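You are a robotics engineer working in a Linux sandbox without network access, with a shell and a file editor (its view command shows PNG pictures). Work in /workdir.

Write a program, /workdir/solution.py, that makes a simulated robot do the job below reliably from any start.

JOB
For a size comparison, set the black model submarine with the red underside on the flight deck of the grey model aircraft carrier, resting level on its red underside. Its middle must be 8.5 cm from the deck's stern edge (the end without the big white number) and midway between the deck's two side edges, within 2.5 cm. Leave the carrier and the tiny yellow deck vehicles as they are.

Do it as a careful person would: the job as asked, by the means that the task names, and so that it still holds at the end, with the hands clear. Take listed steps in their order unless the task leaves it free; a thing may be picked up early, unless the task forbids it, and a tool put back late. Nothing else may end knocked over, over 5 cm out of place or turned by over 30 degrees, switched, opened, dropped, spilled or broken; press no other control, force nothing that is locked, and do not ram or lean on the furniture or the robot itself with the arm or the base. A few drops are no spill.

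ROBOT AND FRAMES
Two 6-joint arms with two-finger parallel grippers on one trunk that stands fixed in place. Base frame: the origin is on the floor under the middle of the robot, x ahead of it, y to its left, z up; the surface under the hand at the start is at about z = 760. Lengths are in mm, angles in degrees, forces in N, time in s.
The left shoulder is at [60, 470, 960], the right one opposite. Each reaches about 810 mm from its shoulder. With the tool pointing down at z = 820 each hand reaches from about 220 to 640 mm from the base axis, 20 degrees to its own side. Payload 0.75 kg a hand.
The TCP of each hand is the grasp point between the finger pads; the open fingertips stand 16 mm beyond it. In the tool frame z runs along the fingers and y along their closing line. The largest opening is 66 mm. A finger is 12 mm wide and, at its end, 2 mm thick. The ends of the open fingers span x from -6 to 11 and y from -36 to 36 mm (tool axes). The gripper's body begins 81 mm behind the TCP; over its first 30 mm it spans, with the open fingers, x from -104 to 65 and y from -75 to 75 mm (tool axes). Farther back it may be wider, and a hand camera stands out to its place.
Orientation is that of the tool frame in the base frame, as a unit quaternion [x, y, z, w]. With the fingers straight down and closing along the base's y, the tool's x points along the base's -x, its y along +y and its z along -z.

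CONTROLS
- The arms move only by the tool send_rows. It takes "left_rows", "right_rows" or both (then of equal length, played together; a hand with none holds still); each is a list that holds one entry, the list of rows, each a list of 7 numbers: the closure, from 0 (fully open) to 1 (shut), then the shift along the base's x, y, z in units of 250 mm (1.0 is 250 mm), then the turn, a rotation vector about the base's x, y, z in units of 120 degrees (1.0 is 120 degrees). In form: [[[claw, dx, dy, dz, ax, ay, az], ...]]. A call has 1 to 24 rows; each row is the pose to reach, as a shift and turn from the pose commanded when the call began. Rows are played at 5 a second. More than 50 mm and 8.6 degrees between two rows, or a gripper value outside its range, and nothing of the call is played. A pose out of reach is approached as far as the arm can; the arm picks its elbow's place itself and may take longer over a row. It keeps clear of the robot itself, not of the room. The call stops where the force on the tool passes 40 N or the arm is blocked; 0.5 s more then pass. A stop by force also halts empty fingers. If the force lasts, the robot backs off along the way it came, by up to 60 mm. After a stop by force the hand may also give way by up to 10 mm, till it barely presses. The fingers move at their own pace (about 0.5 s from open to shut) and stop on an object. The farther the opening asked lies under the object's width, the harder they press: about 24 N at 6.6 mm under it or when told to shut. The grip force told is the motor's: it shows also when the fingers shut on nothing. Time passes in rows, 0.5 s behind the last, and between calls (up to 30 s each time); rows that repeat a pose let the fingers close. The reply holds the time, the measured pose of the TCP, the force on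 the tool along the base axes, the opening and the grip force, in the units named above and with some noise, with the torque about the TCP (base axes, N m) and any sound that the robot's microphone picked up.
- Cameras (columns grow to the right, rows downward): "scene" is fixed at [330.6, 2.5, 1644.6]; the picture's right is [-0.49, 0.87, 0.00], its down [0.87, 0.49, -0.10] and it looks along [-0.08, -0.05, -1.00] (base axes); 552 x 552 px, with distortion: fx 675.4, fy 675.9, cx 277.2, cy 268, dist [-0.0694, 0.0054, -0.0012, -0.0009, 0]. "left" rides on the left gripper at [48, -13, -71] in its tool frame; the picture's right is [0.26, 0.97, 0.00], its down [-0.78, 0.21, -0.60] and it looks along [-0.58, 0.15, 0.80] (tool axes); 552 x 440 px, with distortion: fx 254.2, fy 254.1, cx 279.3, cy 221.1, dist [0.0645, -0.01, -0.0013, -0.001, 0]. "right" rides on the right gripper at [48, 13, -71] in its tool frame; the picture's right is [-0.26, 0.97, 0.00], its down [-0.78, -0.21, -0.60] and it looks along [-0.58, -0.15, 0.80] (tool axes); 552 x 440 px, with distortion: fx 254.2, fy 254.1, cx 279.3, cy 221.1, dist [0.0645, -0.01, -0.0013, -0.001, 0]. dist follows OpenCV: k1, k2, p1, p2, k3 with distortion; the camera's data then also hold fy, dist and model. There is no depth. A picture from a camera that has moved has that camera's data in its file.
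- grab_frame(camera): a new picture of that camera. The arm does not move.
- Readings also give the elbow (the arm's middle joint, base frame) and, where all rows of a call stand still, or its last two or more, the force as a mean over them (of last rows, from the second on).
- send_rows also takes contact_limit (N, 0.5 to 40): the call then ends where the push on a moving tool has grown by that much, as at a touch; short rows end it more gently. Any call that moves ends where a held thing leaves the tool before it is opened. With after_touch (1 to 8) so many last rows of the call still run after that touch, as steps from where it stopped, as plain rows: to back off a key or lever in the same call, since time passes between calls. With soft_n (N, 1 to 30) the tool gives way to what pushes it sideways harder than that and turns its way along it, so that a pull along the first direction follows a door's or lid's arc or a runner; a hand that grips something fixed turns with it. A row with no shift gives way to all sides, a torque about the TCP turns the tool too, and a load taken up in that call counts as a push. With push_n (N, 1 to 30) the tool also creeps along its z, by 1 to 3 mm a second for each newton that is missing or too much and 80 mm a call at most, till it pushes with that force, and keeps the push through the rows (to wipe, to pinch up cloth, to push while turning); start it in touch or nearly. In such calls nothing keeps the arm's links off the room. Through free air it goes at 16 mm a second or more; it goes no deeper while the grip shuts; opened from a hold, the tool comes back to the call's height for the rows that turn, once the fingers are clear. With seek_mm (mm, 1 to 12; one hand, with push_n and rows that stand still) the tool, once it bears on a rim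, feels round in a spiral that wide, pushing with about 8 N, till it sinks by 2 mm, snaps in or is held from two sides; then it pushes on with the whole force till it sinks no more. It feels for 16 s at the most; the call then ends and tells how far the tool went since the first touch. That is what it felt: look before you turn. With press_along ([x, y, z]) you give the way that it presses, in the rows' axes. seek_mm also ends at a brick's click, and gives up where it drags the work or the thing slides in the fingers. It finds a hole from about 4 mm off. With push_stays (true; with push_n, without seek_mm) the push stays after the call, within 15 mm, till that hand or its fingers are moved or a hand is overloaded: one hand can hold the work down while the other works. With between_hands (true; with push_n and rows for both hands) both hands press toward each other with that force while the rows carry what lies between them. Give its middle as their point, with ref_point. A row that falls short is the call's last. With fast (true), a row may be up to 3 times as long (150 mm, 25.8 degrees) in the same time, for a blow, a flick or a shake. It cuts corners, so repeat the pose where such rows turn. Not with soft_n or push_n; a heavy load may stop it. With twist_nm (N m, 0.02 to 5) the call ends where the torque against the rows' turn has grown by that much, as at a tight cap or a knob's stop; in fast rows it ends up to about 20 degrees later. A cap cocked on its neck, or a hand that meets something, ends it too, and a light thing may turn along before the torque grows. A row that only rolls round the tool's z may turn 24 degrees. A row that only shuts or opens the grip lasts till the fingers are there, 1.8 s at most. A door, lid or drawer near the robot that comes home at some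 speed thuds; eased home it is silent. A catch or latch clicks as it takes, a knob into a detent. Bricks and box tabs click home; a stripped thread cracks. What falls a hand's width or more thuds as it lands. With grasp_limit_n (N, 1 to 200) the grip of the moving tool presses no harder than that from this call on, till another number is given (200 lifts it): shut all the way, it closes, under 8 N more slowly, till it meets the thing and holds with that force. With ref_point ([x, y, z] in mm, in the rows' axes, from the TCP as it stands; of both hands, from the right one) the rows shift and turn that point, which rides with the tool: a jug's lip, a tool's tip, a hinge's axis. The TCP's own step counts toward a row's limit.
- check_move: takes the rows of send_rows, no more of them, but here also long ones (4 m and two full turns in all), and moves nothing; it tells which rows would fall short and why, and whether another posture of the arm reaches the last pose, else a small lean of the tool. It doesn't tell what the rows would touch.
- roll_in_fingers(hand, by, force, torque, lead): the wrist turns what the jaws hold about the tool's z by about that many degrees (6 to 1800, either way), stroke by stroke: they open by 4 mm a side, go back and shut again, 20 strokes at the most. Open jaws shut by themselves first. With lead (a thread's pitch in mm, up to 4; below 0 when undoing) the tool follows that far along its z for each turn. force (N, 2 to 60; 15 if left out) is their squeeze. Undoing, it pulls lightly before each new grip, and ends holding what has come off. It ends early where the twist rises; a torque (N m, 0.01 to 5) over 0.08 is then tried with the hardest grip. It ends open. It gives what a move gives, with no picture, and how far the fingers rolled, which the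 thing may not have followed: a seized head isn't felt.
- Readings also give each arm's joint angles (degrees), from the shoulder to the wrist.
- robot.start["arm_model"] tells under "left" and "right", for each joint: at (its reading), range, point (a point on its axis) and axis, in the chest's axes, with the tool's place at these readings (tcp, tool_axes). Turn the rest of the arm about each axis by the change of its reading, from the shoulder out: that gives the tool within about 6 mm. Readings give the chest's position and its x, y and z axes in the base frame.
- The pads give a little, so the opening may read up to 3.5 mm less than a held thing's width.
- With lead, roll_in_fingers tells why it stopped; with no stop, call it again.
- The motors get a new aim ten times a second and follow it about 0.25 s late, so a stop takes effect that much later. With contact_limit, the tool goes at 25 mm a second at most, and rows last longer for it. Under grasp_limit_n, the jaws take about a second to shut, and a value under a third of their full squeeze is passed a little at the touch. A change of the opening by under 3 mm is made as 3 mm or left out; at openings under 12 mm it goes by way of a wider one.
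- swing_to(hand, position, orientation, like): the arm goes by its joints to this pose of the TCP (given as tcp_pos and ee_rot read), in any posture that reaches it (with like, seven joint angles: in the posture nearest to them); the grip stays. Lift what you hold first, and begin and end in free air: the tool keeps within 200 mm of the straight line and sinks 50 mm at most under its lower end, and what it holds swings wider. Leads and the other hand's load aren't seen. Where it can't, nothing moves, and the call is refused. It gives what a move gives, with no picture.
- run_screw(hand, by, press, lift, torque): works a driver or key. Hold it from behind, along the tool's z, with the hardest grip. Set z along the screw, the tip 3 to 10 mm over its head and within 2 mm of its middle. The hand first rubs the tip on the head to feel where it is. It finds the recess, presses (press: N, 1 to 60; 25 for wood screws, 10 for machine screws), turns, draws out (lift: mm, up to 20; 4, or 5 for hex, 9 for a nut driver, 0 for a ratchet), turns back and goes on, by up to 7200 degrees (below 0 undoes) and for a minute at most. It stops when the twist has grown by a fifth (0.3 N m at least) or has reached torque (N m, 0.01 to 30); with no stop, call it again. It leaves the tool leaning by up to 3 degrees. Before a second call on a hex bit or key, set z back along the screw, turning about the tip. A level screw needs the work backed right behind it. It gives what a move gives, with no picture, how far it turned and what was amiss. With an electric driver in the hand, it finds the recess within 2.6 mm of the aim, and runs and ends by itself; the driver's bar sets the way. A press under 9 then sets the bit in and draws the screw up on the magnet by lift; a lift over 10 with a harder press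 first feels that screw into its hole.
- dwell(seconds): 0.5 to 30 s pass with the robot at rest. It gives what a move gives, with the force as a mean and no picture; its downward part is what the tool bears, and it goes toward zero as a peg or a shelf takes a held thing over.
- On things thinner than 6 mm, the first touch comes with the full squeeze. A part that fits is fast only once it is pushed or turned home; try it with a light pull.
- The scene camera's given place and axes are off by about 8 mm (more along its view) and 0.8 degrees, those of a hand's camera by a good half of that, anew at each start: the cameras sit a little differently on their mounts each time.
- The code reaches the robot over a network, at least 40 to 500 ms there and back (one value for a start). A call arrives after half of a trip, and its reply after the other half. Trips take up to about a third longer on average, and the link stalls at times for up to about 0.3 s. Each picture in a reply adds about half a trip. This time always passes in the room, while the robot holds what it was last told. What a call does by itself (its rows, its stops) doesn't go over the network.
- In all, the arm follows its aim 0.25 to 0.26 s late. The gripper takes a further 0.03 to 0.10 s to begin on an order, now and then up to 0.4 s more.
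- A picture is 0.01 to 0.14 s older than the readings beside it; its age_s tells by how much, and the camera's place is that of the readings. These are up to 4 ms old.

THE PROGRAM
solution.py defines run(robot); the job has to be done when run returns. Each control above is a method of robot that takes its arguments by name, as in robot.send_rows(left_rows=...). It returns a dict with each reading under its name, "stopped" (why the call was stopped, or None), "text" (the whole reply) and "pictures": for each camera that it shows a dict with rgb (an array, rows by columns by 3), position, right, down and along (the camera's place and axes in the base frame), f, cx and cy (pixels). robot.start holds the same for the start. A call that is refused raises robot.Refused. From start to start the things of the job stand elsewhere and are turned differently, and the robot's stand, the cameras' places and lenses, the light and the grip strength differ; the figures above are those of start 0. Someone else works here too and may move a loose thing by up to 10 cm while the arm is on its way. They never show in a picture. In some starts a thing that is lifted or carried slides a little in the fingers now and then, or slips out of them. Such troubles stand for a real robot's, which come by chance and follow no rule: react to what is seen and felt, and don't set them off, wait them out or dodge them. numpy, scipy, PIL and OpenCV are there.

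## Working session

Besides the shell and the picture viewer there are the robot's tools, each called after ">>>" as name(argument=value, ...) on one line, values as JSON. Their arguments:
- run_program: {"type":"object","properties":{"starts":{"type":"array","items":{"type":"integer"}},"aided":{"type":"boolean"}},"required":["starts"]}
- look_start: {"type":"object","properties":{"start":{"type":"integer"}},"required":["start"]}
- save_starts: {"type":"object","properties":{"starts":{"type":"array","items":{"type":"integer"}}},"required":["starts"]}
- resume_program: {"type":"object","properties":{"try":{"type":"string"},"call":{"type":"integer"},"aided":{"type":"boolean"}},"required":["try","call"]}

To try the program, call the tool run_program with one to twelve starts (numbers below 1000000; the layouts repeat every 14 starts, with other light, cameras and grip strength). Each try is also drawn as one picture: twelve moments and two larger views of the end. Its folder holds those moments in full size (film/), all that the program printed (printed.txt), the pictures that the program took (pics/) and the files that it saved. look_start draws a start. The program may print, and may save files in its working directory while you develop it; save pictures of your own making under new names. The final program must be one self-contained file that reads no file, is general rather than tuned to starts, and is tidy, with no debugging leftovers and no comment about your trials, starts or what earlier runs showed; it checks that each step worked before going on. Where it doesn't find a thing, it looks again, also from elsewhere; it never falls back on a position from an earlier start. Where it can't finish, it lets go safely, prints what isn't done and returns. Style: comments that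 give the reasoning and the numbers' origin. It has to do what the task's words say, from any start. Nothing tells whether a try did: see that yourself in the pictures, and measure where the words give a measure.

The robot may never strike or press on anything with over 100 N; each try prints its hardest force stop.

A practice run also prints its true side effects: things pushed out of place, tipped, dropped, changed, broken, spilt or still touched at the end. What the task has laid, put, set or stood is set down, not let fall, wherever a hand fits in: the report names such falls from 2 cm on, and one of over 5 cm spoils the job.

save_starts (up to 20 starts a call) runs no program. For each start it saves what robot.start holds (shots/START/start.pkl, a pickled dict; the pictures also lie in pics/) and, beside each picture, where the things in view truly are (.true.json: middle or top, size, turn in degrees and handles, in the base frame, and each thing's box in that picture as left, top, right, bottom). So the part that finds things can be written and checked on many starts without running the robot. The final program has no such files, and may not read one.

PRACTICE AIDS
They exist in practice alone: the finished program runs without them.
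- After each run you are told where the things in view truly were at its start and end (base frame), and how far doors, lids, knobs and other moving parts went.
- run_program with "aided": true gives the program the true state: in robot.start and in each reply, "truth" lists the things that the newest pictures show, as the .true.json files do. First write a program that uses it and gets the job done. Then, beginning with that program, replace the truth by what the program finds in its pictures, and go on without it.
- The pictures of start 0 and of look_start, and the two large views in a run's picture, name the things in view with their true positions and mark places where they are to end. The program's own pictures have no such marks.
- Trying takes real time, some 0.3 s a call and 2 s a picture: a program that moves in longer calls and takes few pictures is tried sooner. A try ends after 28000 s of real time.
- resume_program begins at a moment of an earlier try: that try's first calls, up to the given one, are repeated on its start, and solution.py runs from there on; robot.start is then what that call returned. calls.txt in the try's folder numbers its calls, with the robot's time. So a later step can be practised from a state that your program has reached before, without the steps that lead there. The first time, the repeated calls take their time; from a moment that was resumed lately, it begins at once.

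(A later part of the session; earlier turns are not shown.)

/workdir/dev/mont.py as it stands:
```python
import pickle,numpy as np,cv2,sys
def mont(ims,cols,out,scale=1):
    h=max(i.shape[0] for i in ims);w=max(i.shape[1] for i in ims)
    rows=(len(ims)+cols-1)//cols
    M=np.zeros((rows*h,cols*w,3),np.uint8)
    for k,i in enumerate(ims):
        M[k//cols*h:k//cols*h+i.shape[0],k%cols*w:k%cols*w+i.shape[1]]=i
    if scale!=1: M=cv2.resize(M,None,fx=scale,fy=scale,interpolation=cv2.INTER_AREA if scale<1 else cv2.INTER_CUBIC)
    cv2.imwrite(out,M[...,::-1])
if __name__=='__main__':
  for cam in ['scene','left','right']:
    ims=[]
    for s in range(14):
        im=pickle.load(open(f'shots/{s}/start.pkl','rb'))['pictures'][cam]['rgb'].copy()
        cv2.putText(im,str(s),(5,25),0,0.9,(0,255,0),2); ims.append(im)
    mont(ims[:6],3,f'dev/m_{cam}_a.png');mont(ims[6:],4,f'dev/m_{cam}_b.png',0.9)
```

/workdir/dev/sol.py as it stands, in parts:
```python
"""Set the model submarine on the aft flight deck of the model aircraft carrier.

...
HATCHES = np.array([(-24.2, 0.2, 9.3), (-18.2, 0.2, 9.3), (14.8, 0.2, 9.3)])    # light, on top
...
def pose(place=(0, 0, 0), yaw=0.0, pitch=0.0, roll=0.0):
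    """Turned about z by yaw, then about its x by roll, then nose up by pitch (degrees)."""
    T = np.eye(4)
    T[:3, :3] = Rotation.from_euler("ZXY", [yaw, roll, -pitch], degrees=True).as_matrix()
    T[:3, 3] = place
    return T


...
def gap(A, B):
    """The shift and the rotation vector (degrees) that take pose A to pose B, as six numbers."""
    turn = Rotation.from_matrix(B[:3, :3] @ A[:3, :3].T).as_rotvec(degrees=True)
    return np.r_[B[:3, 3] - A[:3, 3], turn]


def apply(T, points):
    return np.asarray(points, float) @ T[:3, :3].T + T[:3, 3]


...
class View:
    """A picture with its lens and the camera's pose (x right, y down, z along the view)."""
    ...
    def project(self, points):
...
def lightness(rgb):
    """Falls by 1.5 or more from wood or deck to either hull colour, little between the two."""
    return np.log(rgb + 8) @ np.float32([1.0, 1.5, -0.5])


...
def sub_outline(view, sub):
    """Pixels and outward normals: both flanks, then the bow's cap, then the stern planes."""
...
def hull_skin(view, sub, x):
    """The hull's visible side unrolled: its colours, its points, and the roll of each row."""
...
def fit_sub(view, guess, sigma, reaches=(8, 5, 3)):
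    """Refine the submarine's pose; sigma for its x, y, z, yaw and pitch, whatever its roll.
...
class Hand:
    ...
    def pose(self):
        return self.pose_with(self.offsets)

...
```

```bash
cd /workdir; cat dev/p4_task.py
```

```text
# ---------------------------------------------------------------------------------------------
# The job
# ---------------------------------------------------------------------------------------------
PARKING = [(300, 560, 1080), (130, 620, 1130)]      # for the left hand; the right one mirrors it
TABLE_AREA = Raster(120, 760, -620, 620, 2.0)
DECK_AREA = Raster(-170, 400, -160, 140, 2.0)
NEAR_AREA = Raster(-210, 210, -160, 160, 1.5)       # round a submarine moved by up to 100 mm
SURFACES = [(0.0, DECK_OUTLINE), (BOARD_Z - DECK_Z, [(-112, -117), (520, -117), (520, 91), (-112, 91)])]
KEEL = np.array([(-30, 0, 0), (50, 0, 0)])          # the hull is full width between these
SAIL = np.array([(x, y, z) for x in (26, 47) for y in (-4, 4) for z in (0, 28)])
UP = np.array([0, 0, 1.0])
ROLL_PER_MM = 6.0       # a finger that pushes the hull rolls it: 6.4 degrees, less its slip
# The job allows 25 mm and asks for "level"; these leave room for the errors of measuring.
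NEAR_ENOUGH, LEVEL_ENOUGH = 12.0, 4.0


class Job:
    def __init__(self, robot):
        self.link = Link(robot)
        self.hands = [Hand(self.link, side) for side in ("left", "right")]
        self.deck = self.sub = None     # poses, as last seen
        self.scene_deck = None          # the deck's pose by the scene camera
        self.surveyed = None            # the hand and turn that deck and sub were measured with
        self.held = None                # the submarine's pose in the tool frame
        self.taken = None               # the stance and the place that it was lifted from
        self.note = self.link.note; self.link.job = self  #DBG

    @property
    def goal(self):
        return self.deck @ pose((0, 0, HULL_RADIUS))

    def rise(self, hand):
        """Up to travelling height, in the plane of the fingers, which may flank the hull."""
        across = hand.pose[:3, 1]
        up = unit(UP - across * across[2])
        if (climb := TRAVEL_Z - hand.pose[2, 3]) > 10:
            reach = max(hand.stretch(hand.pose), EASY_REACH)
            hand.go(hand.drawn_in(nudged(hand.pose, up * climb / up[2]), reach), tolerance=15)

    def hover(self, stance, spot, **options):
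        """Over spot at travelling height."""
        self.rise(stance.hand)
        target = stance.hand.drawn_in(stance.over(spot, TRAVEL_Z - spot[2, 3]), WRIST_REACH)
        stance.hand.go(target, by_joints=True, **options)

    def park(self, hand, spot=PARKING[0]):
        self.rise(hand)
        place = np.multiply(spot, (1, np.sign(hand.shoulder[1]), 1))
        if norm(hand.pose[:3, 3] - place) > 30:
            hand.go(pose(place, yaw=180, roll=180), tolerance=25, speed=200, by_joints=True)

    # ------------------------------------------ looking --------------------------------------
    def overview(self):
        """Rough places from the scene camera, with the arms out of its way."""
        self.deck = self.scene_deck = self.sub = self.surveyed = None
        best = 0.12                     # bare wood and deck score less
        for spot in PARKING:
            for hand in sorted(self.hands, key=lambda hand: hand.pose[2, 3]):
                self.park(hand, spot)
            view = self.link.picture("scene")
            if (deck := find_deck(view)) is None:
                continue
            self.deck = self.scene_deck = deck
            for frame, area in ((pose((0, 0, TABLE_Z + HULL_RADIUS)), TABLE_AREA),
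                                (self.goal, DECK_AREA)):
                score, sub = search_sub(view, frame, area, range(0, 360, 4))
                sub = self.on_surface(sub, view.eye)
                self.note('scene deck', deck[:3, 3], heading(deck), 'sub', score, sub[:3, 3], heading(sub))  #DBG
                if score > best:
                    best, self.sub = score, sub
            if best > 0.3:
                return
        for hand in self.hands:
            if self.deck is None:
                hand.go(hand.home_pose, speed=200, by_joints=True)
                self.deck = find_deck(hand.look(), 4.0)
                self.park(hand)
        if self.deck is None:
            raise Trouble("the carrier is not seen")

    def on_surface(self, sub, eye):
        """sub, moved along the line of sight onto the first surface that is under it."""
        way = sub[:3, 3] - eye
        for z, corners in [*SURFACES, (TABLE_Z - DECK_Z, None)]:
            place = eye + way * (self.goal[2, 3] + z - eye[2]) / way[2]
            if corners is None or cv2.pointPolygonTest(
                    np.float32(corners), apply(inv(self.deck), place)[:2].tolist(), False) > 0:
                return pose(place, heading(sub))

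    def survey(self, stance):
        """Find where the camera sits and how the hand truly stands, from a look at the deck."""
        hand = stance.hand
        for other in self.hands:
            if other is not hand:
                self.park(other)
        self.rise(hand)
        hand.set_opening(40)
        # Over the goal, where it matters most; else over the nearest painted stretch.
        spots = [self.goal @ pose((x, y, 0)) for x, y in ((0, 0), (35, 10), (120, 20), (220, 10))]
        spots.sort(key=lambda spot: hand.stretch(spot @ stance.tool) > WRIST_REACH + 10)
        for spot in spots:
            target = hand.drawn_in(stance.over(spot, TRAVEL_Z - spot[2, 3]))
            if hand.solve(target) is None:
                continue
            hand.go(target, by_joints=True, tolerance=12)
            view = hand.look()
            view.pose = hand.stated_mount
            shift = camera_shift(view, hand.opening)
            self.note('camera shift', shift)  #DBG
            if shift is None:
                continue
            hand.mount = nudged(hand.stated_mount, shift)
            view.pose = hand.tool_at(view) @ hand.mount
            aft = (inv(self.deck) @ spot)[0, 3] < 100
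            seen = deck_in_hand_view(view, self.deck, 120, 6.0, AFT_DECK if aft else WHOLE_DECK)
            self.note('survey', view.match)  #DBG
            if seen is not None:
                break
        else:
            raise Trouble(f"the {hand.side} camera does not see both deck and fingertips")
        in_tool = inv(hand.pose) @ seen
        moved = norm(gap(self.deck, seen)[:2]) > 55     # more than all errors together
        expected = pose((*seen[:2, 3], DECK_Z), heading(seen)) if moved else self.deck

        def residuals(offsets):
            # The deck is level and its height known; its place only as the scene camera saw it.
            miss = gap(expected, hand.pose_with(offsets) @ in_tool)
            return np.r_[miss / (10, 10, 1.5, 0.3, 0.3, 0.7), offsets / OFFSET_SIGMA]

        hand.offsets = least_squares(residuals, hand.offsets).x
        deck = level(hand.pose @ in_tool)
        self.note('offsets', hand.offsets, 'deck before', gap(self.deck, seen), 'after', gap(self.deck, hand.pose @ in_tool))  #DBG
        if self.sub is not None and not moved:
            self.sub = deck @ inv(self.deck) @ self.sub
        self.deck, self.surveyed = deck, (hand, stance.turn)

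    def spot_sub(self, view, guess, z_sigma=4.0):
        """The submarine's pose in a hand's picture, at the guess or round about; or None."""
        sub, quality, marked = fit_sub(view, guess, (5, 5, z_sigma, 3, 0.4 * z_sigma))
        for z in (TABLE_Z, DECK_Z):
            if marked and quality > 0.65:
                break
            frame = pose((*guess[:2, 3], self.goal[2, 3] + z - DECK_Z), heading(guess))
            rough = search_sub(view, frame, NEAR_AREA, range(0, 360, 4))[1]
            sub, quality, marked = fit_sub(view, self.on_surface(rough, view.eye), (5, 5, 5, 3, 4))
        self.note('spot', quality, marked, sub[:3, 3], np.array([heading(sub), pitch_of(sub), roll_of(sub)]), 'moved', gap(guess, sub)[:3])  #DBG
        return sub if marked and quality > 0.65 else None

    def look_round(self):
        """Search along the carrier's near side with the hands' cameras."""
        side = np.sign(inv(self.deck)[1, 3])
        for hand in self.hands:
            stance = min((Stance(hand, turn, 30, 0, 0, 40, 0) for turn in (0, 180)),
                         key=lambda stance: hand.stretch(self.goal @ stance.tool))
            if self.surveyed != (hand, stance.turn):
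                self.survey(stance)
            for x in (-80, 60, 200, 340, 480):
                spot = self.goal @ pose((x, 120 * side, 0))
                if stance.rate(nudged(spot, 100 * UP), self.deck) is not None:
                    self.hover(stance, spot, tolerance=15)
                    if (sub := self.spot_sub(hand.look(), spot)) is not None:
                        return sub
        raise Trouble("the submarine is not seen")

    def carrier_moved(self):
        """Whether the scene camera sees the carrier elsewhere now; the deck's pose then follows."""
        if self.scene_deck is None:
            return False
        view = self.link.picture("scene")
        seen = find_deck(view, last=self.scene_deck)
        self.note('carrier', view.match, seen is not None and gap(self.scene_deck, seen))  #DBG
        if seen is None or norm(gap(self.scene_deck, seen) * (1, 1, 0, 0, 0, 3)) < 10:
            return False
        self.deck, self.scene_deck = self.deck @ inv(self.scene_deck) @ seen, seen
        return True

    # ------------------------------------------ taking ---------------------------------------
    def approach(self, pick):
        """Come down over the hull in steps, looking at each; False if it is not as planned."""
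        hand, planned = pick.hand, self.sub
        top = TRAVEL_Z - planned[2, 3]
        self.rise(hand)
        hand.set_opening(pick.opening)
        for height in [top] + [h for h in (110, 55, 25) if h < top - 30]:
            hand.go(pick.over(self.sub, height), speed=100, by_joints=height == top)
            sub = self.spot_sub(hand.look(), self.sub)
            if sub is None and height < top:
                self.rise(hand)
                sub = self.spot_sub(hand.look(), self.sub)
            self.sub = sub
            if sub is None or norm(gap(level(planned), level(sub)) * (1, 1, 1, 0, 0, 2)) > 9:
                return False
        return True

    def see_flanked(self, hand):
        """Measure the hull between the fingers."""
        sub = self.spot_sub(hand.look(), self.sub)
        if sub is None or abs((inv(hand.pose) @ sub)[1, 3]) > hand.opening / 2 - 5:
            raise Trouble("the submarine is not between the fingers")
        self.sub = sub

    def grip(self, pick, place, goal):
        """Shut the fingers on the hull so that it can be held level at the goal.

        It rolls as far as the first finger pushes it, so half a millimetre off centre matters.
        The same effect rights a hull that lies on its bilge.
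        """
        hand, roll = pick.hand, pick.lean - place.lean
        hand.move(pick.over(self.sub, 5), speed=25)
        room = pick.opening / 2 - HULL_RADIUS - 3
        for attempt in range(5):
            for _ in range(3):
                self.see_flanked(hand)
                if (height := hand.pose[2, 3] - pick.over(self.sub, 0)[2, 3]) < 0.3 * pick.depth:
                    break
                hand.lower(height, level(self.sub)[:3, :3] @ pick.up)
            push = np.clip((roll_of(self.sub) - roll) / ROLL_PER_MM, -room, room)
            hand.centre_on(apply(level(self.sub), (0, push, 0)))
            self.note('push', push, 'height', hand.pose[2, 3] - pick.over(self.sub, 0)[2, 3]); before = hand.pose  #DBG
            # Under 8 N the fingers close slowly and do not kick the hull; then hold it firmly.
            hand.set_opening(0, 0.2, grasp_limit_n=5)
            hand.set_opening(0, 0.4, grasp_limit_n=200)
            if not hand.holding:
                raise Trouble("the fingers have not caught the submarine")
            self.held = inv(hand.pose) @ self.sub
            self.held[1, 3] = 0
            self.measure_held(hand, hand.look(), (4, 2, 3, 2, 3), (8, 5, 3))
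            self.note('GRIP wanted', roll, 'got', roll_of(hand.pose @ self.held), 'in tool', self.held[:3, 3], 'jump', (inv(before) @ hand.pose)[:3, 3])  #DBG
            # A gripped hull marks the fingers' middle more exactly than their edges did.
            correction = (0, -0.7 * self.held[1, 3], 0)
            hand.mount, self.held = nudged(hand.mount, correction), nudged(self.held, correction)
            self.sub = hand.pose @ self.held
            # A few degrees can be made good by leaning the hand when the hull is set down.
            left = roll_of(self.levelled(place, goal, 10) @ self.held)
            if (abs(roll_of(self.sub) - roll) < 7 + attempt and abs(left) < 2 + attempt
                    or attempt == 4):
                return
            hand.set_opening(pick.opening, 1.2)

    def measure_held(self, hand, view, sigma, reaches):
        """Fit the hull in the grip; returns the fit's quality, 0 if it is no good."""
        tool = hand.tool_at(view)
        sub, quality, marked = fit_sub(view, tool @ self.held, sigma, reaches)
        self.note('held', quality, marked, hand.opening, sub[:3, 3], np.array([heading(sub), pitch_of(sub), roll_of(sub)]), 'moved', gap(tool @ self.held, sub))  #DBG
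        if marked and quality > 0.5:
            self.held = inv(tool) @ sub
            return quality
        return 0.0

    def see_held(self, hand):
        """Check on the hull in the grip, where it may slide; the pads only keep it centred."""
        view, before, fits = hand.look(), self.held, []
        for slide, reaches in ((2, (3, 2)), (4, (8, 5, 3)), (10, (16, 10, 6, 3))):
            quality = self.measure_held(hand, view, (slide, 0.4, slide, 0.5, slide), reaches)
            change, self.held = self.held, before
            # The changing background alone moves the fit by up to 2 degrees.
            if slide == 2 and quality and abs(gap(before, change) * (2, 2, 2, 1, 1, 1)).max() < 2:
                return
            fits.append((quality, change))
        self.held = max(fits, key=lambda fit: fit[0])[1]

    # ------------------------------------------ putting --------------------------------------
    def carry(self, pick, place, goal):
        hand = pick.hand
        route = plan_route(pick, place, self.sub, goal, self.held, self.deck)
        self.note('route', route and np.array([(inv(self.deck) @ T)[:3, 3] for T in route]).round().tolist())  #DBG
        self.taken = (pick, level(self.sub))
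        if route is None:       # a wide turn, say: that is safe only above the island
            self.hover(place, goal, speed=80)
            route = [place.over(goal, 30)]
        for target in route:
            if norm(gap(hand.pose, target)[:3]) > 8:
                hand.go(target, speed=70, tolerance=8)
                self.see_held(hand)

    def levelled(self, place, goal, height):
        """The tool's pose that holds the hull level over the goal, or as nearly as is possible."""
        hand, planned = place.hand, place.over(goal, height)
        exact = nudged(goal, height * UP) @ inv(self.held)
        for share in (1.0, 0.7, 0.4):
            tool = hand.drawn_in(between(planned, exact, share), WRIST_REACH + 3)
            if (hand.solve(tool) is not None
                    and clearance(nudged(tool, (6 - height) * UP), RELEASE, self.deck) > 0):
                return tool
        return planned

    def set_down(self, place, goal):
        hand, surface = place.hand, goal[2, 3] - HULL_RADIUS
        for height in (28, 10):
            hand.go(self.levelled(place, goal, height), speed=35, tolerance=4)
            self.see_held(hand)
        # Stop just short of touching: pressed with as little as 1 N, the carrier is dragged.
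        keel = apply(hand.pose @ self.held, KEEL)[:, 2].min() - HULL_RADIUS - surface
        tips = apply(hand.pose, gripper_points(RELEASE))[:, 2].min() - surface
        self.note('keel', keel, 'tips', tips)  #DBG
        hand.lower(min(keel - 1.5, tips - tip_gap(goal)), UP)
        sub = hand.pose @ self.held
        self.sub = pose((*sub[:2, 3], goal[2, 3]), heading(sub), roll=roll_of(sub))
        if not hand.holding:
            raise Trouble("the submarine slipped out of the fingers")
        hand.set_opening(RELEASE, 1.6)
        self.note('released, tips', apply(hand.pose, gripper_points(RELEASE))[:, 2].min() - surface); hand.look()  #DBG
        self.held = self.taken = None
        across = hand.pose[:3, 1]
        out = nudged(hand.pose, 25 * unit(UP - across * across[2]))
        hand.go(hand.drawn_in(out, WRIST_REACH + 6), speed=30, tolerance=12)

    def inspect(self, place):
        """Measure the submarine on the deck, from above; returns its distance and its roll."""
        hand = place.hand
        hand.set_opening(46)
        hand.go(place.over(self.sub, 65), speed=60, tolerance=10)
        view = hand.look()
        # Its height is held fast, or the shadow beside the hull would pass for part of it.
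        self.sub = self.spot_sub(view, self.sub, 0.15)
        if self.sub is None:
            raise Trouble("the submarine is not seen where it was set down")
        for part in (SUB_SKIN, SAIL):
            view.black_out(apply(self.sub, part))
        seen = deck_in_hand_view(view, self.deck, 20, 0.4)
        self.note('deck again', view.match, seen is not None and gap(self.deck, seen))  #DBG
        if seen is not None:
            self.deck = level(seen)
        elif self.carrier_moved():
            raise Trouble("the carrier has been moved")
        miss = (inv(self.goal) @ self.sub)[:3, 3]
        self.note('result', miss, roll_of(self.sub))  #DBG
        return norm(miss), abs(roll_of(self.sub))

    def let_go(self, hand):
        """After trouble: a lifted hull goes back where it came from, or at least down."""
        if hand.holding and self.taken is not None:
            try:
                self.hover(*self.taken, speed=80)
                self.set_down(*self.taken)
            except (Trouble, self.link.robot.Refused) as trouble:
                print(f"Trouble: {trouble}.")
                if hand.holding:
                    sub = hand.pose @ self.held
                    fall = sub[2, 3] - self.on_surface(sub, sub[:3, 3] + UP * 1000)[2, 3]
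                    hand.lower(fall - 3, UP)
        if hand.closure == 1:
            if not hand.holding:
                self.rise(hand)
            hand.set_opening(RELEASE, 1.6)

    # ------------------------------------------ the whole ------------------------------------
    def plan(self):
        # Best along the deck and heading as the ship does; the job allows it reversed, too.
        goals = [(0, self.goal), (25, self.goal @ pose(yaw=180))]
        plan = plan_move(self.hands, self.sub, goals, self.deck)
        if plan is None:
            # Neither hand reaches both places: pass it on along the table beside the board.
            goals = [(0.1 * x + turn / 10, self.goal @ pose((x, -165, TABLE_Z - DECK_Z), turn))
                     for x in (0, 40, 80, 120) for turn in (0, 180)]
            goals = [goal for goal in goals if norm(gap(self.sub, goal[1])[:3]) > 30]
            plan = plan_move(self.hands, self.sub, goals, self.deck)
        if plan is None:
            raise Trouble("no hand can take the submarine where it lies")
        self.note('PLAN', plan[0].text, '->', plan[1].lean, (inv(self.deck) @ self.sub)[:3, 3], heading(inv(self.deck) @ plan[2]))  #DBG
        return plan

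    def attempt(self):
        """Take the submarine and set it down; returns its distance from the goal and its roll."""
        if self.sub is None:
            self.overview()
        for _ in range(8):
            if self.sub is None:
                self.sub = self.look_round()
            pick, place, goal = self.plan()
            if self.surveyed != (pick.hand, pick.turn):
                self.survey(pick)
            elif self.approach(pick):
                break
        else:
            raise Trouble("the submarine does not stay in one place")
        self.grip(pick, place, goal)
        if self.carrier_moved():
            raise Trouble("the carrier has been moved")
        self.carry(pick, place, goal)
        in_deck = inv(self.deck) @ goal
        if self.carrier_moved():
            goal = self.deck @ in_deck
            if place.rate(goal, self.deck) is None:
                raise Trouble("the carrier has been moved out of reach")
            self.hover(place, goal, speed=80)
        self.set_down(place, goal)
        return self.inspect(place)


def run(robot):
    job, amiss = Job(robot), None
    for attempt in range(7):
        try:
            if job.sub is None:
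                for hand in job.hands:
                    job.let_go(hand)
                job.held = job.taken = None
            distance, roll = job.attempt()
            # Each further go risks a knock, so a little more roll is let pass each time.
            if distance < NEAR_ENOUGH and roll < LEVEL_ENOUGH + attempt:
                amiss = None
                break
            amiss = f"the submarine lies {distance:.0f} mm off, rolled by {roll:.0f} degrees"
        except (Trouble, robot.Refused) as trouble:
            amiss, job.sub = str(trouble), None
            job.note('TROUBLE', trouble); job.surveyed and job.surveyed[0].look()  #DBG
        print(f"Trouble: {amiss}.")
    for hand in job.hands:
        try:
            job.let_go(hand)
            job.park(hand)
        except (Trouble, robot.Refused) as trouble:
            print(f"The {hand.side} hand is not parked: {trouble}.")
    print(f"Not done: {amiss}." if amiss else "Done: the submarine rests on the aft flight deck.")
    job.link.picture("scene")  #DBG
    import pickle; pickle.dump(job.link.log, open('log.pkl', 'wb'))  #DBG
```

```bash
cd /workdir; cat dev/brief.py dev/v2.py dev/showlog.py dev/ed.py; grep -n "spot\|PIC\|PLAN\|TROUBLE" runs/014_start25/notes.txt | head -70 | cut -c1-220
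```

```text
import sys,re
# compact account of a run: truth (when it changes) next to the main estimates
for run in sys.argv[1:]:
    print('==',run,open(run+'/printed.txt').read().strip()[-600:]);prev=None;miss=[]
    for l in open(run+'/notes.txt'):
        l=re.sub(r'\[ ','[',re.sub(' +',' ',l.strip()));w=l.split()
        if w[1]=='PIC':
            t=re.findall(r'\(\[(.*?)\], (\S+), (\S+)\)',l);cur=' | '.join(a.replace('.0','').replace(',','')+' y'+b.replace('.0','')+(' t'+c if c!='None' else '') for a,b,c in t);pic=w[2]
        elif w[1]=='miss': miss.append(w[2])
        elif w[1]=='push': print(' ',l,'misses',' '.join(miss));miss=[]
        elif w[1] in ('GRIP','result','TROUBLE','PLAN','released,') or (w[1]=='go' and 'None' not in l) or (w[1]=='carrier' and ('False' in l or max(abs(float(x)) for x in re.findall(r'\[(.*?)\]',l)[0].split())>3)):
            print(' ',l[:150],'  P%s %s'%(pic,cur) if cur!=prev else '');prev=cur
        elif w[1]=='held' and (w[3]=='False' or float(w[2])<0.5 or max(abs(float(x)) for x in re.findall(r'\[(.*?)\]',l)[2].split())>2.5) and lastw!='opening': print('   ',l[:130],'P%s %s'%(pic,cur))
        elif w[1]=='spot' and (w[3]=='False' or float(w[2])<0.7): print('   ',l[:110],'P%s %s'%(pic,cur))
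        if w[1]!='PIC': lastw=w[1]
import sys,pickle;sys.path.insert(0,'/workdir/dev')
from sol import *
from mont import mont
ims=[]
L=pickle.load(open(sys.argv[1]+'/log.pkl','rb'))
for i in map(int,sys.argv[2:]):
    e=L[i];v=View(e['pic']);v.pose=e['pose'];j=e['job']
    g=e['tool']@j['held'] if j['held'] is not None else j['sub']
    sub,q,m=fit_sub(v,g,(4,2,3,2,3))
    print(i,q,m,gap(g,sub).round(1))
    im=(255*(v.rgb/255)**0.6).astype(np.uint8);im=cv2.resize(im,None,fx=2,fy=2,interpolation=cv2.INTER_CUBIC)
    for T,c in ((g,(0,255,0)),(sub,(255,0,255))):
        for p in np.r_[sub_outline(v,T)[0],v.project(apply(T,HATCHES))]: cv2.circle(im,(int(p[0]*2+.5),int(p[1]*2+.5)),1,c,-1)
    ims.append(np.ascontiguousarray(im[:,380:780]))
mont(ims,len(ims),'dev/t.png')
import sys,pickle,cv2;sys.path.insert(0,'/workdir/dev')
from mont import mont
L=pickle.load(open(sys.argv[1],'rb'));ims=[]
sel=sys.argv[3:] 
for i,e in enumerate(L):
    if sel and str(i) not in sel: continue
    im=e['pic']['rgb'].copy();cv2.putText(im,f"{i} {e['tag']}",(5,20),0,0.6,(0,255,0),2);ims.append(im)
mont(ims,int(sys.argv[2]),'/workdir/dev/t.png')
def rep(path, a, b):
    s=open(path).read(); assert s.count(a)==1,(path,a[:60],s.count(a)); open(path,'w').write(s.replace(a,b))
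def cut(path, a, b, new):
    s=open(path).read(); i=s.index(a); j=s.index(b,i); open(path,'w').write(s[:i]+new+s[j:])
P1,P2,P3,P4=['/workdir/dev/'+n for n in ('p1_vision.py','p2_arm.py','p3_plan.py','p4_task.py')]
3: 13.7 PIC 0 scene [([336.0, -32.0, 777.0], 90.0, 0), ([512.0, 35.0, 842.0], 90.0, None)]
6: 13.7 PLAN left turn 0 pitch 30 along 4 lean 0 open 40 depth 6.5 -> 0 [  66.9 -176.0  -73.0] 0.0
10: 46.3 PIC 1 left [([336.0, -32.0, 777.0], 90.0, 0), ([512.0, 35.0, 842.0], 90.0, None)]
14: 46.3 PLAN left turn 0 pitch 30 along 4 lean 0 open 40 depth 6.5 -> 0 [  66.9 -176.0  -73.0] -0.0
17: 53.9 PIC 2 left [([336.0, -32.0, 777.0], 90.0, 0), ([512.0, 35.0, 842.0], 90.0, None)]
18: 53.9 spot 0.96 True [336.8 -20.2 771.6] [-89.2  -0.1  -0.2] moved [-3.8 -0.6  2.6]
20: 56.8 PIC 3 left [([336.0, -32.0, 777.0], 90.0, 0), ([512.0, 35.0, 842.0], 90.0, None)]
21: 56.8 spot 0.96 True [339.0 -21.5 771.0] [-89.0  -0.1  -0.6] moved [ 2.2 -1.3 -0.6]
23: 59.3 PIC 4 left [([374.0, -69.0, 777.0], 98.0, 13), ([512.0, 35.0, 842.0], 90.0, None)]
24: 59.3 spot 0.41 False [ 387.5 -119.5  769.0] [-80.1   2.8   0.0] moved [ 48.5 -98.0  -2.1]
26: 65.8 PIC 5 left [([374.0, -69.0, 777.0], 98.0, 13), ([512.0, 35.0, 842.0], 90.0, None)]
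27: 65.8 spot 0.38 False [379.0 -82.4 775.8] [-78.9   2.5  -0.0] moved [ 40.0 -60.9   4.8]
29: 72.3 PIC 6 left [([374.0, -69.0, 777.0], 98.0, 13), ([512.0, 35.0, 842.0], 90.0, None)]
30: 72.3 spot 0.65 True [373.1 -60.6 771.4] [-81.7  -0.0 -14.4] moved [ -22.0 -188.5  -79.5]
32: 79.8 PIC 7 left [([374.0, -69.0, 777.0], 98.0, 13), ([512.0, 35.0, 842.0], 90.0, None)]
33: 79.8 spot 0.69 True [373.7 -58.2 771.5] [-81.5  -0.1 -13.3] moved [-22.8 -46.2 -79.5]
34: 79.8 PLAN left turn 0 pitch 30 along -8 lean 0 open 34 depth 6.5 -> 0 [ 105.9 -143.3  -70.5] -0.0
37: 86.4 PIC 8 left [([374.0, -69.0, 777.0], 98.0, 13), ([512.0, 35.0, 842.0], 90.0, None)]
38: 86.4 spot 0.39 False [378.9 -83.4 776.4] [-79.2   1.9   0.0] moved [  5.2 -25.2   4.9]
40: 93.6 PIC 9 left [([374.0, -69.0, 777.0], 98.0, 13), ([512.0, 35.0, 842.0], 90.0, None)]
41: 93.6 spot 0.63 True [373.0 -60.4 771.9] [-81.8   0.2 -14.7] moved [ -22.1 -188.3  -79.1]
43: 99.9 PIC 10 left [([374.0, -69.0, 777.0], 98.0, 13), ([512.0, 35.0, 842.0], 90.0, None)]
44: 99.9 spot 0.68 True [373.7 -58.2 771.6] [-81.7  -0.4 -13.4] moved [-22.8 -46.2 -79.4]
45: 99.9 PLAN left turn 0 pitch 30 along -8 lean 0 open 34 depth 6.5 -> 0 [ 105.9 -143.3  -70.4] -0.0
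48:106.8 PIC 11 left [([374.0, -69.0, 777.0], 98.0, 13), ([512.0, 35.0, 842.0], 90.0, None)]
49:106.8 spot 0.4 False [378.9 -79.3 783.0] [-79.2   2.4  -0.0] moved [  5.2 -21.1  11.4]
51:113.6 PIC 12 left [([374.0, -69.0, 777.0], 98.0, 13), ([512.0, 35.0, 842.0], 90.0, None)]
52:113.6 spot 0.61 True [372.8 -61.6 769.7] [-81.6   0.7 -14.4] moved [ -22.4 -189.5  -81.3]
54:120.3 PIC 13 left [([374.0, -69.0, 777.0], 98.0, 13), ([512.0, 35.0, 842.0], 90.0, None)]
55:120.3 spot 0.66 True [374.1 -57.9 773.1] [-81.6  -0.9 -13.9] moved [-22.4 -45.8 -77.9]
56:120.3 PLAN left turn 0 pitch 30 along -8 lean 0 open 34 depth 6.5 -> 0 [ 105.6 -142.9  -68.9] -0.0
59:126.5 PIC 14 left [([374.0, -69.0, 777.0], 98.0, 13), ([512.0, 35.0, 842.0], 90.0, None)]
60:126.5 spot 0.4 False [378.8 -80.3 778.9] [-78.8   1.9  -0.0] moved [  4.7 -22.4   5.8]
62:133.9 PIC 15 left [([374.0, -69.0, 777.0], 98.0, 13), ([512.0, 35.0, 842.0], 90.0, None)]
63:133.9 spot 0.63 True [372.9 -60.2 771.6] [-81.7  -0.2 -14.2] moved [ -22.2 -188.1  -79.3]
65:140.4 PIC 16 left [([374.0, -69.0, 777.0], 98.0, 13), ([512.0, 35.0, 842.0], 90.0, None)]
66:140.4 spot 0.69 True [373.8 -58.2 772.0] [-81.7  -0.4 -13.4] moved [-22.7 -46.1 -79.0]
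67:140.4 PLAN left turn 0 pitch 30 along -8 lean 0 open 34 depth 6.5 -> 0 [ 105.9 -143.2  -70.0] -0.0
70:146.8 PIC 17 left [([374.0, -69.0, 777.0], 98.0, 13), ([512.0, 35.0, 842.0], 90.0, None)]
71:146.8 spot 0.44 False [378.5 -77.1 783.8] [-79.3   2.1   0.0] moved [  4.7 -18.9  11.8]
73:153.6 PIC 18 left [([374.0, -69.0, 777.0], 98.0, 13), ([512.0, 35.0, 842.0], 90.0, None)]
74:153.6 spot 0.64 True [373.3 -59.9 772.3] [-81.9   0.0 -13.5] moved [ -21.8 -187.8  -78.7]
76:160.4 PIC 19 left [([374.0, -69.0, 777.0], 98.0, 13), ([512.0, 35.0, 842.0], 90.0, None)]
77:160.4 spot 0.68 True [373.6 -58.3 771.6] [-81.6  -0.2 -13.9] moved [-22.9 -46.2 -79.4]
78:160.4 PLAN left turn 0 pitch 30 along -8 lean 0 open 34 depth 6.5 -> 0 [ 106.0 -143.4  -70.4] -0.0
81:167.3 PIC 20 left [([374.0, -69.0, 777.0], 98.0, 13), ([512.0, 35.0, 842.0], 90.0, None)]
82:167.3 spot 0.42 False [378.9 -79.5 781.8] [-79.1   2.5  -0.0] moved [  5.3 -21.3  10.2]
84:174.1 PIC 21 left [([374.0, -69.0, 777.0], 98.0, 13), ([512.0, 35.0, 842.0], 90.0, None)]
85:174.1 spot 0.64 True [373.0 -60.7 771.2] [-81.7   0.3 -14.1] moved [ -22.2 -188.6  -79.8]
87:180.4 PIC 22 left [([374.0, -69.0, 777.0], 98.0, 13), ([512.0, 35.0, 842.0], 90.0, None)]
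88:180.4 spot 0.69 True [374.0 -58.3 771.4] [-81.7  -0.2 -13.5] moved [-22.6 -46.3 -79.5]
89:180.4 PLAN left turn 0 pitch 30 along -8 lean 0 open 34 depth 6.5 -> 0 [ 106.0 -143.0  -70.5] -0.0
92:187.1 PIC 23 left [([374.0, -69.0, 777.0], 98.0, 13), ([512.0, 35.0, 842.0], 90.0, None)]
93:187.1 spot 0.41 False [378.5 -78.6 781.5] [-79.0   1.9   0.0] moved [  4.5 -20.2  10.1]
94:187.1 TROUBLE the submarine does not stay in one place
95:187.1 PIC 24 left [([374.0, -69.0, 777.0], 98.0, 13), ([512.0, 35.0, 842.0], 90.0, None)]
97:204.5 PIC 25 scene [([374.0, -69.0, 777.0], 98.0, 13), ([512.0, 35.0, 842.0], 90.0, None)]
100:204.5 PLAN left turn 0 pitch 30 along -20 lean 0 open 28 depth 6.5 -> 0 [ 105.4 -138.5  -73.0] -0.0
104:235.1 PIC 26 left [([374.0, -69.0, 777.0], 98.0, 13), ([512.0, 35.0, 842.0], 90.0, None)]
108:235.1 PLAN left turn 0 pitch 30 along -20 lean 0 open 28 depth 6.5 -> 0 [ 105.4 -138.5  -73.0] -0.0
111:242.3 PIC 27 left [([374.0, -69.0, 777.0], 98.0, 13), ([512.0, 35.0, 842.0], 90.0, None)]
112:242.3 spot 0.4 False [382.2 -79.4 783.3] [-79.1   3.1  -0.0] moved [  2.1 -22.5  14.3]
114:248.7 PIC 28 left [([374.0, -69.0, 777.0], 98.0, 13), ([512.0, 35.0, 842.0], 90.0, None)]
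115:248.7 spot 0.61 True [375.3 -59.8 768.3] [-81.8   0.4 -14.2] moved [ -21.5 -188.4  -82.7]
117:254.7 PIC 29 left [([374.0, -69.0, 777.0], 98.0, 13), ([512.0, 35.0, 842.0], 90.0, None)]
118:254.7 spot 0.42 False [382.1 -80.2 779.6] [-79.0   2.4  -0.0] moved [-16.1 -68.9 -71.4]
123:286.1 PIC 30 right [([374.0, -69.0, 777.0], 98.0, 13), ([512.0, 35.0, 842.0], 90.0, None)]
128:291.6 PIC 31 right [([374.0, -69.0, 777.0], 98.0, 13), ([512.0, 35.0, 842.0], 90.0, None)]
129:291.6 spot 0.38 False [373.8 -89.7 777.8] [-78.2   0.1   0.0] moved [-17.4 -69.1 -73.1]
131:297.5 PIC 32 right [([374.0, -69.0, 777.0], 98.0, 13), ([512.0, 35.0, 842.0], 90.0, None)]
```

```bash
cd /workdir; python3 dev/showlog.py runs/014_start25/log.pkl 3 4 5 7 8 31 25
```

```text
(no output)
```

View /workdir/dev/t.png

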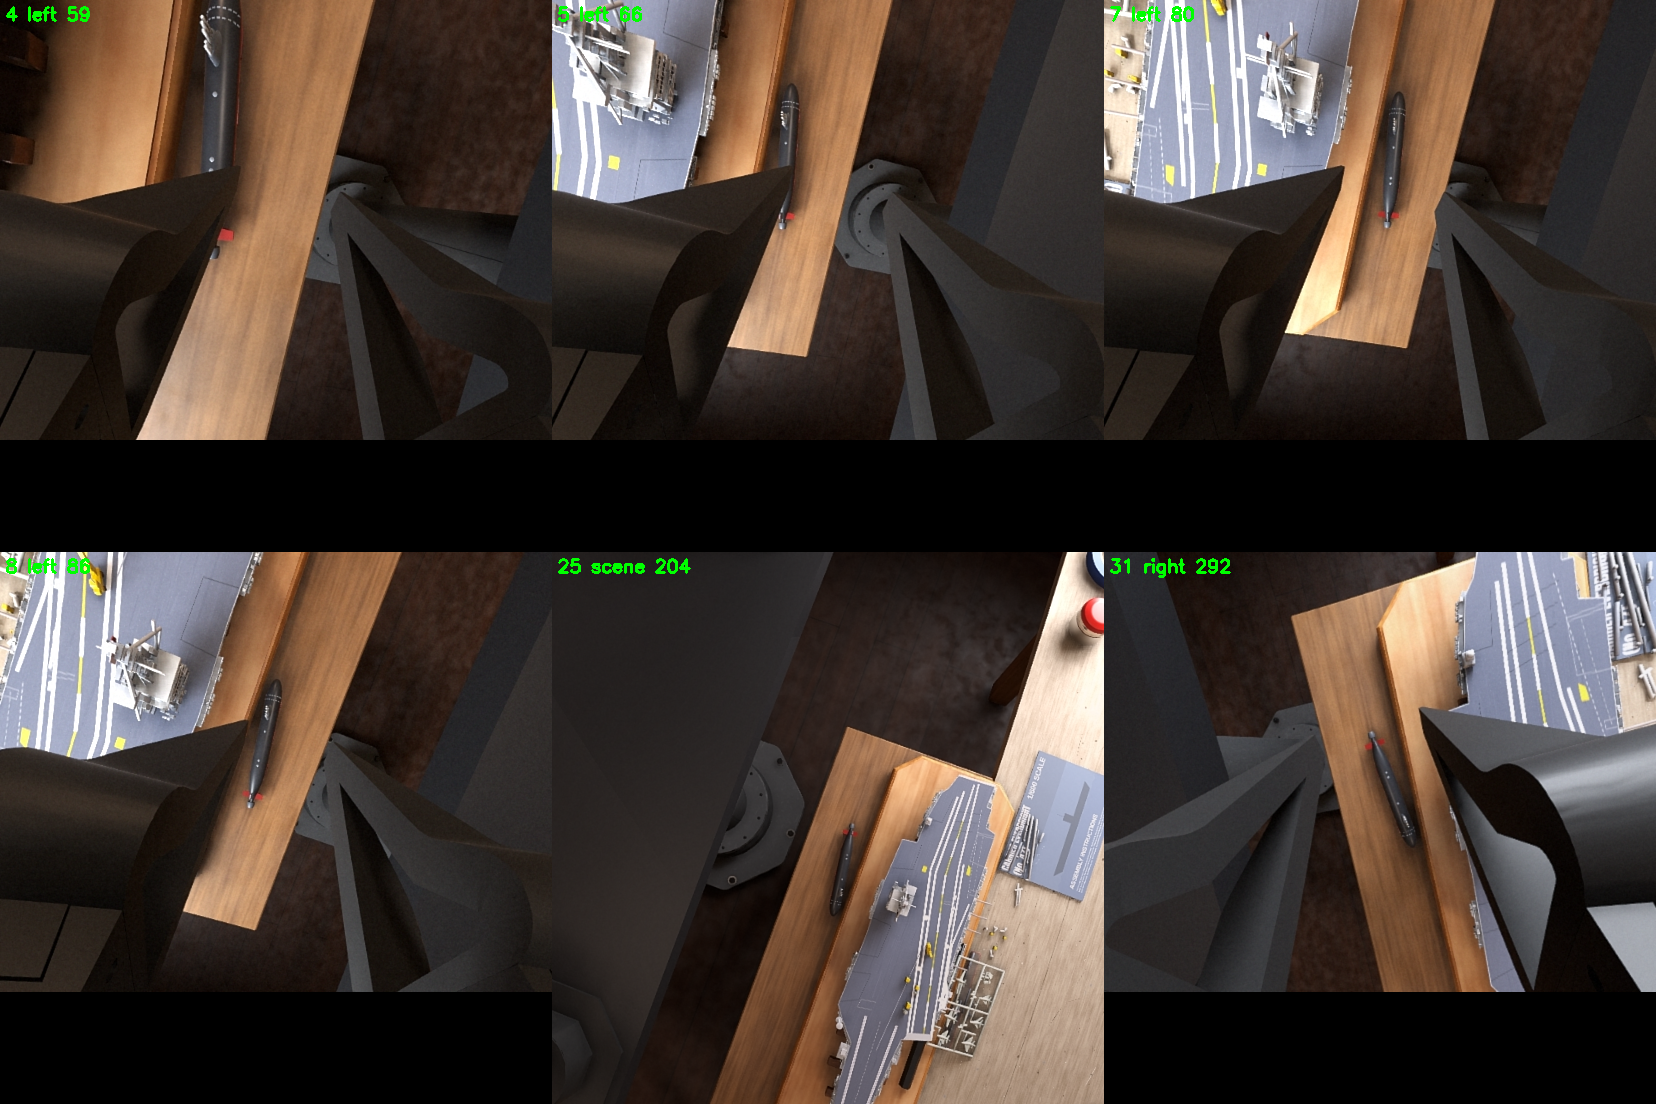

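```bash
cd /workdir; cat > dev/v4.py <<'EOF'
# v4.py run idx... : zoomed picture, brightness image used by the fit, and fits
import sys,pickle;sys.path.insert(0,'/workdir/dev')
from sol import *
from mont import mont
ims=[]
L=pickle.load(open(sys.argv[1]+'/log.pkl','rb'))
for i in map(int,sys.argv[2:]):
    e=L[i];v=View(e['pic']);v.pose=e['pose'];j=e['job']
    g=e['tool']@j['held'] if j['held'] is not None else j['sub']
    if g is None:
        t=[o for o in e['truth'] if o['name']=='model submarine'][0]
        g=pose(np.array(t['centre'])-(0,-10,6),t['yaw']-180)
    sub,q,m=fit_sub(v,g,(5,5,4,3,1.6))
    print(i,q,m,gap(g,sub).round(1))
    c=v.project(g[:3,3]).astype(int)
    im=(255*(v.rgb/255)**0.6).astype(np.uint8)
    br=lightness(v.rgb);hull=np.median(lightness(hull_skin(v,g,np.arange(-40.0,50))[0]));br=np.minimum(br,hull+1.6)
    br=np.repeat((np.clip((br-hull+1)/2.6,0,1)*255).astype(np.uint8)[...,None],3,2)
    for k,a in enumerate((im,br)):
        a=cv2.resize(a,None,fx=4,fy=4,interpolation=cv2.INTER_CUBIC)
        if k:
          for T,col in ((g,(0,255,0)),(sub,(255,0,255))):
            for p in np.r_[sub_outline(v,T)[0],v.project(apply(T,HATCHES))]: cv2.circle(a,(int(p[0]*4+2),int(p[1]*4+2)),1,col,-1)
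        a=cv2.copyMakeBorder(a,500,500,500,500,0)
        ims.append(np.ascontiguousarray(a[c[1]*4+100:c[1]*4+900,c[0]*4+360:c[0]*4+640]))
mont(ims,len(ims),'dev/t.png')
EOF
python3 dev/v4.py runs/014_start25 8 11 27
```

```text
8 0.625 True [ 0.3  0.5  0.2  1.  -0.8 -0.1]
11 0.65 True [ 0.4  0.5 -0.6 -0.1 -0.   0.1]
27 0.6125 True [-3.  -0.8  1.7 -1.6 12.8 -1.3]
```

View /workdir/dev/t.png

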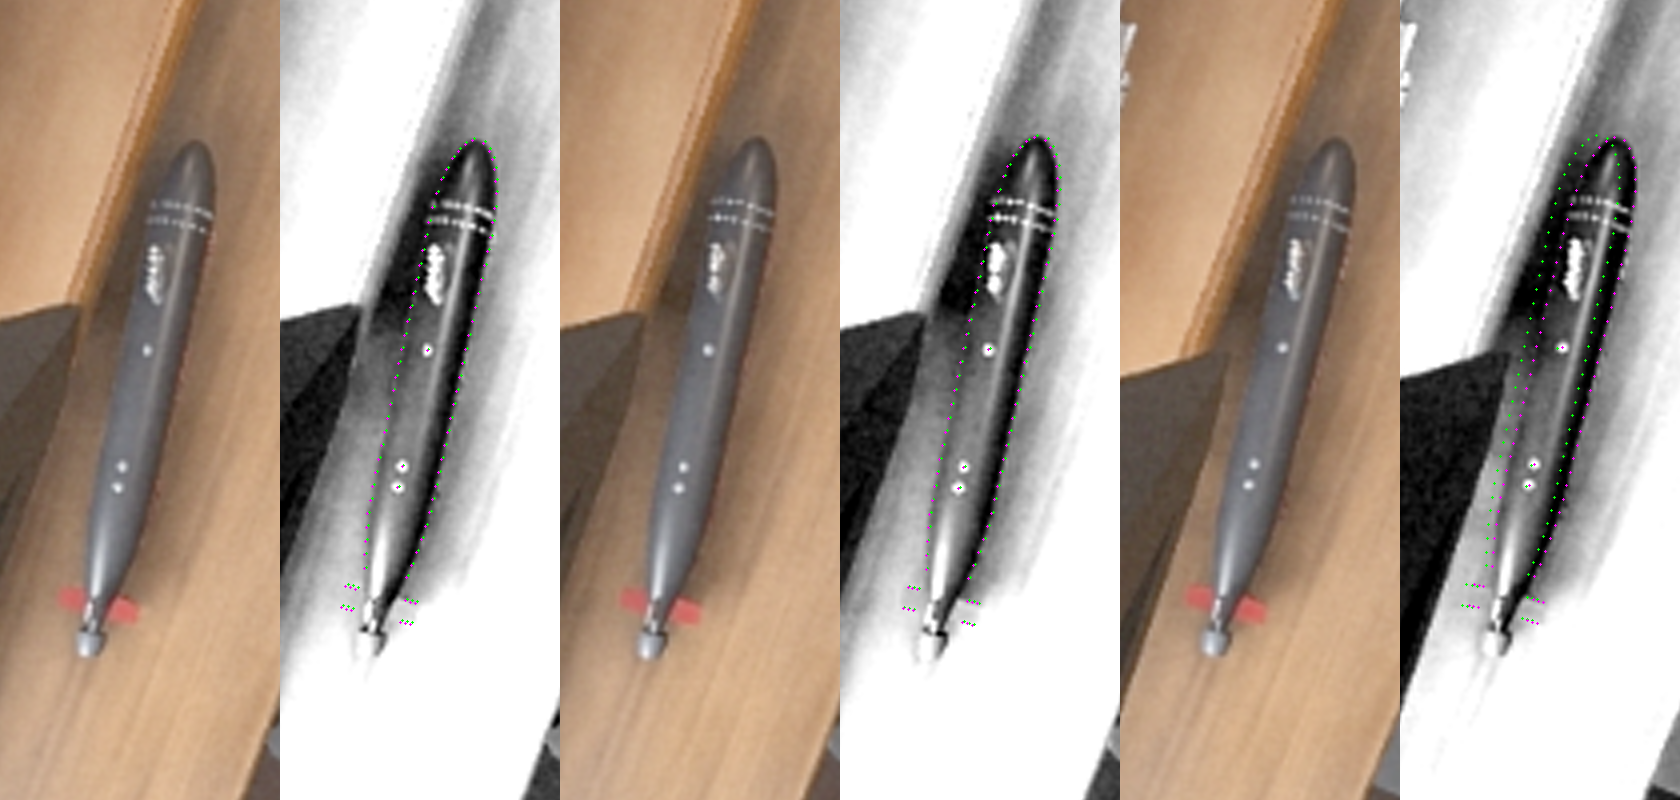

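```bash
cd /workdir; python3 dev/brief.py runs/014_start27 | cut -c1-230 | head -70; python3 dev/showlog.py runs/014_start27/log.pkl 3 27 28 29 34 35 47
```

```text
== runs/014_start27 Trouble: the submarine lies 4 mm off, rolled by 4 degrees.
Trouble: the submarine is not between the fingers.
Trouble: the submarine is not seen.
Done: the submarine rests on the aft flight deck.
  12.9 PLAN left turn 0 pitch 35 along -20 lean 0 open 28 depth 6.5 -> 0 [-24.0 -145.4 -73.0] -0.0   P0 370 9 777 y90 t0 | 512 -15 842 y90
  47.8 PLAN left turn 0 pitch 35 along -20 lean 0 open 28 depth 6.5 -> 0 [-24.0 -145.4 -73.0] 0.0 
  66.8 PLAN left turn 0 pitch 40 along -20 lean 0 open 40 depth 6.5 -> 0 [24.6 -188.1 -81.7] 0.0   P4 326 -41 777 y94 t10 | 512 -15 842 y90
  82.7 PLAN left turn 0 pitch 40 along -20 lean -5 open 40 depth 6.5 -> 0 [18.6 -185.0 -76.5] 0.0   P7 326 -41 777 y94 t9 | 512 -15 842 y90
  110.2 push 2.19 height 0.56 misses -3.39 -0.84 -0.26
  114.3 GRIP wanted -5 got -2.79 in tool [12.1 0.4 20.1] jump [0.1 -0.7 -0.1]   P14 329 -41 778 y94 t1 | 512 -15 842 y90
  142.9 released, tips -1.73   P22 515 -18 872 y90 t2 | 512 -15 842 y90
  149.5 result [3.1 1.7 2.4] 4.2   P24 516 -18 859 y90 t2 | 512 -15 842 y90
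  149.5 PLAN left turn 0 pitch 40 along -20 lean 5 open 40 depth 4.1 -> 0 [3.1 1.7 11.4] -0.0 
    171.5 spot 0.23 False [516.3 -10.8 848.3] [-96.7 1.3 0.0] moved [-3.9 6.3 -0.1] P29 516 -18 859 y90 t2 | 512 -15 842 y90
  171.5 TROUBLE the submarine is not between the fingers 
  211.4 PLAN left turn 0 pitch 40 along -20 lean 5 open 40 depth 4.1 -> 0 [-1.4 -6.0 9.0] -0.0 
  246.8 PLAN left turn 0 pitch 40 along -20 lean 5 open 40 depth 4.1 -> 0 [-1.4 -6.0 9.0] 0.0 
    253.2 spot 0.36 False [512.9 -16.9 859.1] [-95.9 0.4 0.0] moved [2.5 -7.2 8.1] P34 516 -18 859 y90 t2 | 512 -15 842 y90
    258.8 spot 0.43 True [510.9 -26.6 851.5] [-92.9 7.5 44.3] moved [115.5 -94.1 0.5] P35 516 -18 859 y90 t2 | 512 -15 842 y90
    264.5 spot 0.07 False [234.2 124.9 767.4] [-69.1 0.0 -0.0] moved [-162.9 197.4 -83.6] P36 516 -18 859 y90 t2 | 512 -15 842 y90
    303.3 spot 0.12 False [214.5 94.4 764.2] [-88.7 0.5 -0.0] moved [-203.6 166.0 -87.1] P39 516 -18 859 y90 t2 | 512 -15 842 y90
    308.8 spot 0.44 False [489.4 -332.3 847.2] [101.4 -4.5 0.0] moved [68.7 -120.8 -4.0] P40 516 -18 859 y90 t2 | 512 -15 842 y90
    315.3 spot 0.39 False [283.0 -243.5 769.7] [140.6 -2.7 0.0] moved [-140.3 108.1 -81.5] P41 516 -18 859 y90 t2 | 512 -15 842 y90
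    321.3 spot 0.42 False [283.7 -331.3 771.6] [136.9 2.7 -0.0] moved [-142.2 160.1 -79.7] P42 516 -18 859 y90 t2 | 512 -15 842 y90
  321.3 TROUBLE the submarine is not seen 
  358.0 PLAN left turn 0 pitch 40 along -20 lean 5 open 40 depth 4.1 -> 0 [-1.4 -6.0 9.0] 0.0 
  399.0 PLAN left turn 0 pitch 40 along -20 lean 5 open 40 depth 4.1 -> 0 [-1.4 -6.0 9.0] -0.0 
    406.2 spot 0.51 True [513.8 -14.8 852.7] [-90.0 -0.7 -23.9] moved [3.3 -5.4 1.7] P47 516 -18 859 y90 t2 | 512 -15 842 y90
  413.1 PLAN left turn 0 pitch 40 along -20 lean 5 open 40 depth 4.1 -> 0 [6.4 6.4 2.8] -0.0 
  423.9 PLAN left turn 0 pitch 40 along -20 lean 0 open 40 depth 6.0 -> 0 [4.4 1.7 8.5] -0.0 
    449.8 spot 0.67 True [517.2 -15.5 851.1] [-89.6 -1.0 2.7] moved [0.0 0.1 -0.1] P55 516 -18 859 y90 t2 | 512 -15 842 y90
  460.3 push 0.45 height -0.38 misses 0.07 0.04
  464.1 GRIP wanted 0 got 2.06 in tool [8.4 0.2 19.5] jump [0.6 -0.5 -0.3]   P56 516 -18 859 y89 t2 | 512 -15 842 y90
    466.9 held 0.59 True 17.2 [518.1 -15.2 864.5] [-89.7 -1.8 -0.1] moved [-0.1 0.8 1.2 4.0 1.1 -0.7] P58 517 -18 872 y90 t1 | 512 -15 842 y90
    466.9 held 0.63 True 17.2 [518.1 -15.1 864.5] [-89.8 -1.9 -0.3] moved [-0.1 0.8 1.3 4.2 1.3 -0.7] P58 517 -18 872 y90 t1 | 512 -15 842 y90
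    466.9 held 0.63 True 17.2 [518.1 -15.1 864.5] [-89.7 -1.9 -0.3] moved [-0.1 0.8 1.3 4.1 1.3 -0.7] P58 517 -18 872 y90 t1 | 512 -15 842 y90
  484.2 released, tips 3.52   P62 515 -13 867 y90 t1 | 512 -15 842 y90
  490.4 result [0.7 2.9 0.9] 3.65   P64 517 -14 859 y90 t2 | 512 -15 842 y90
```

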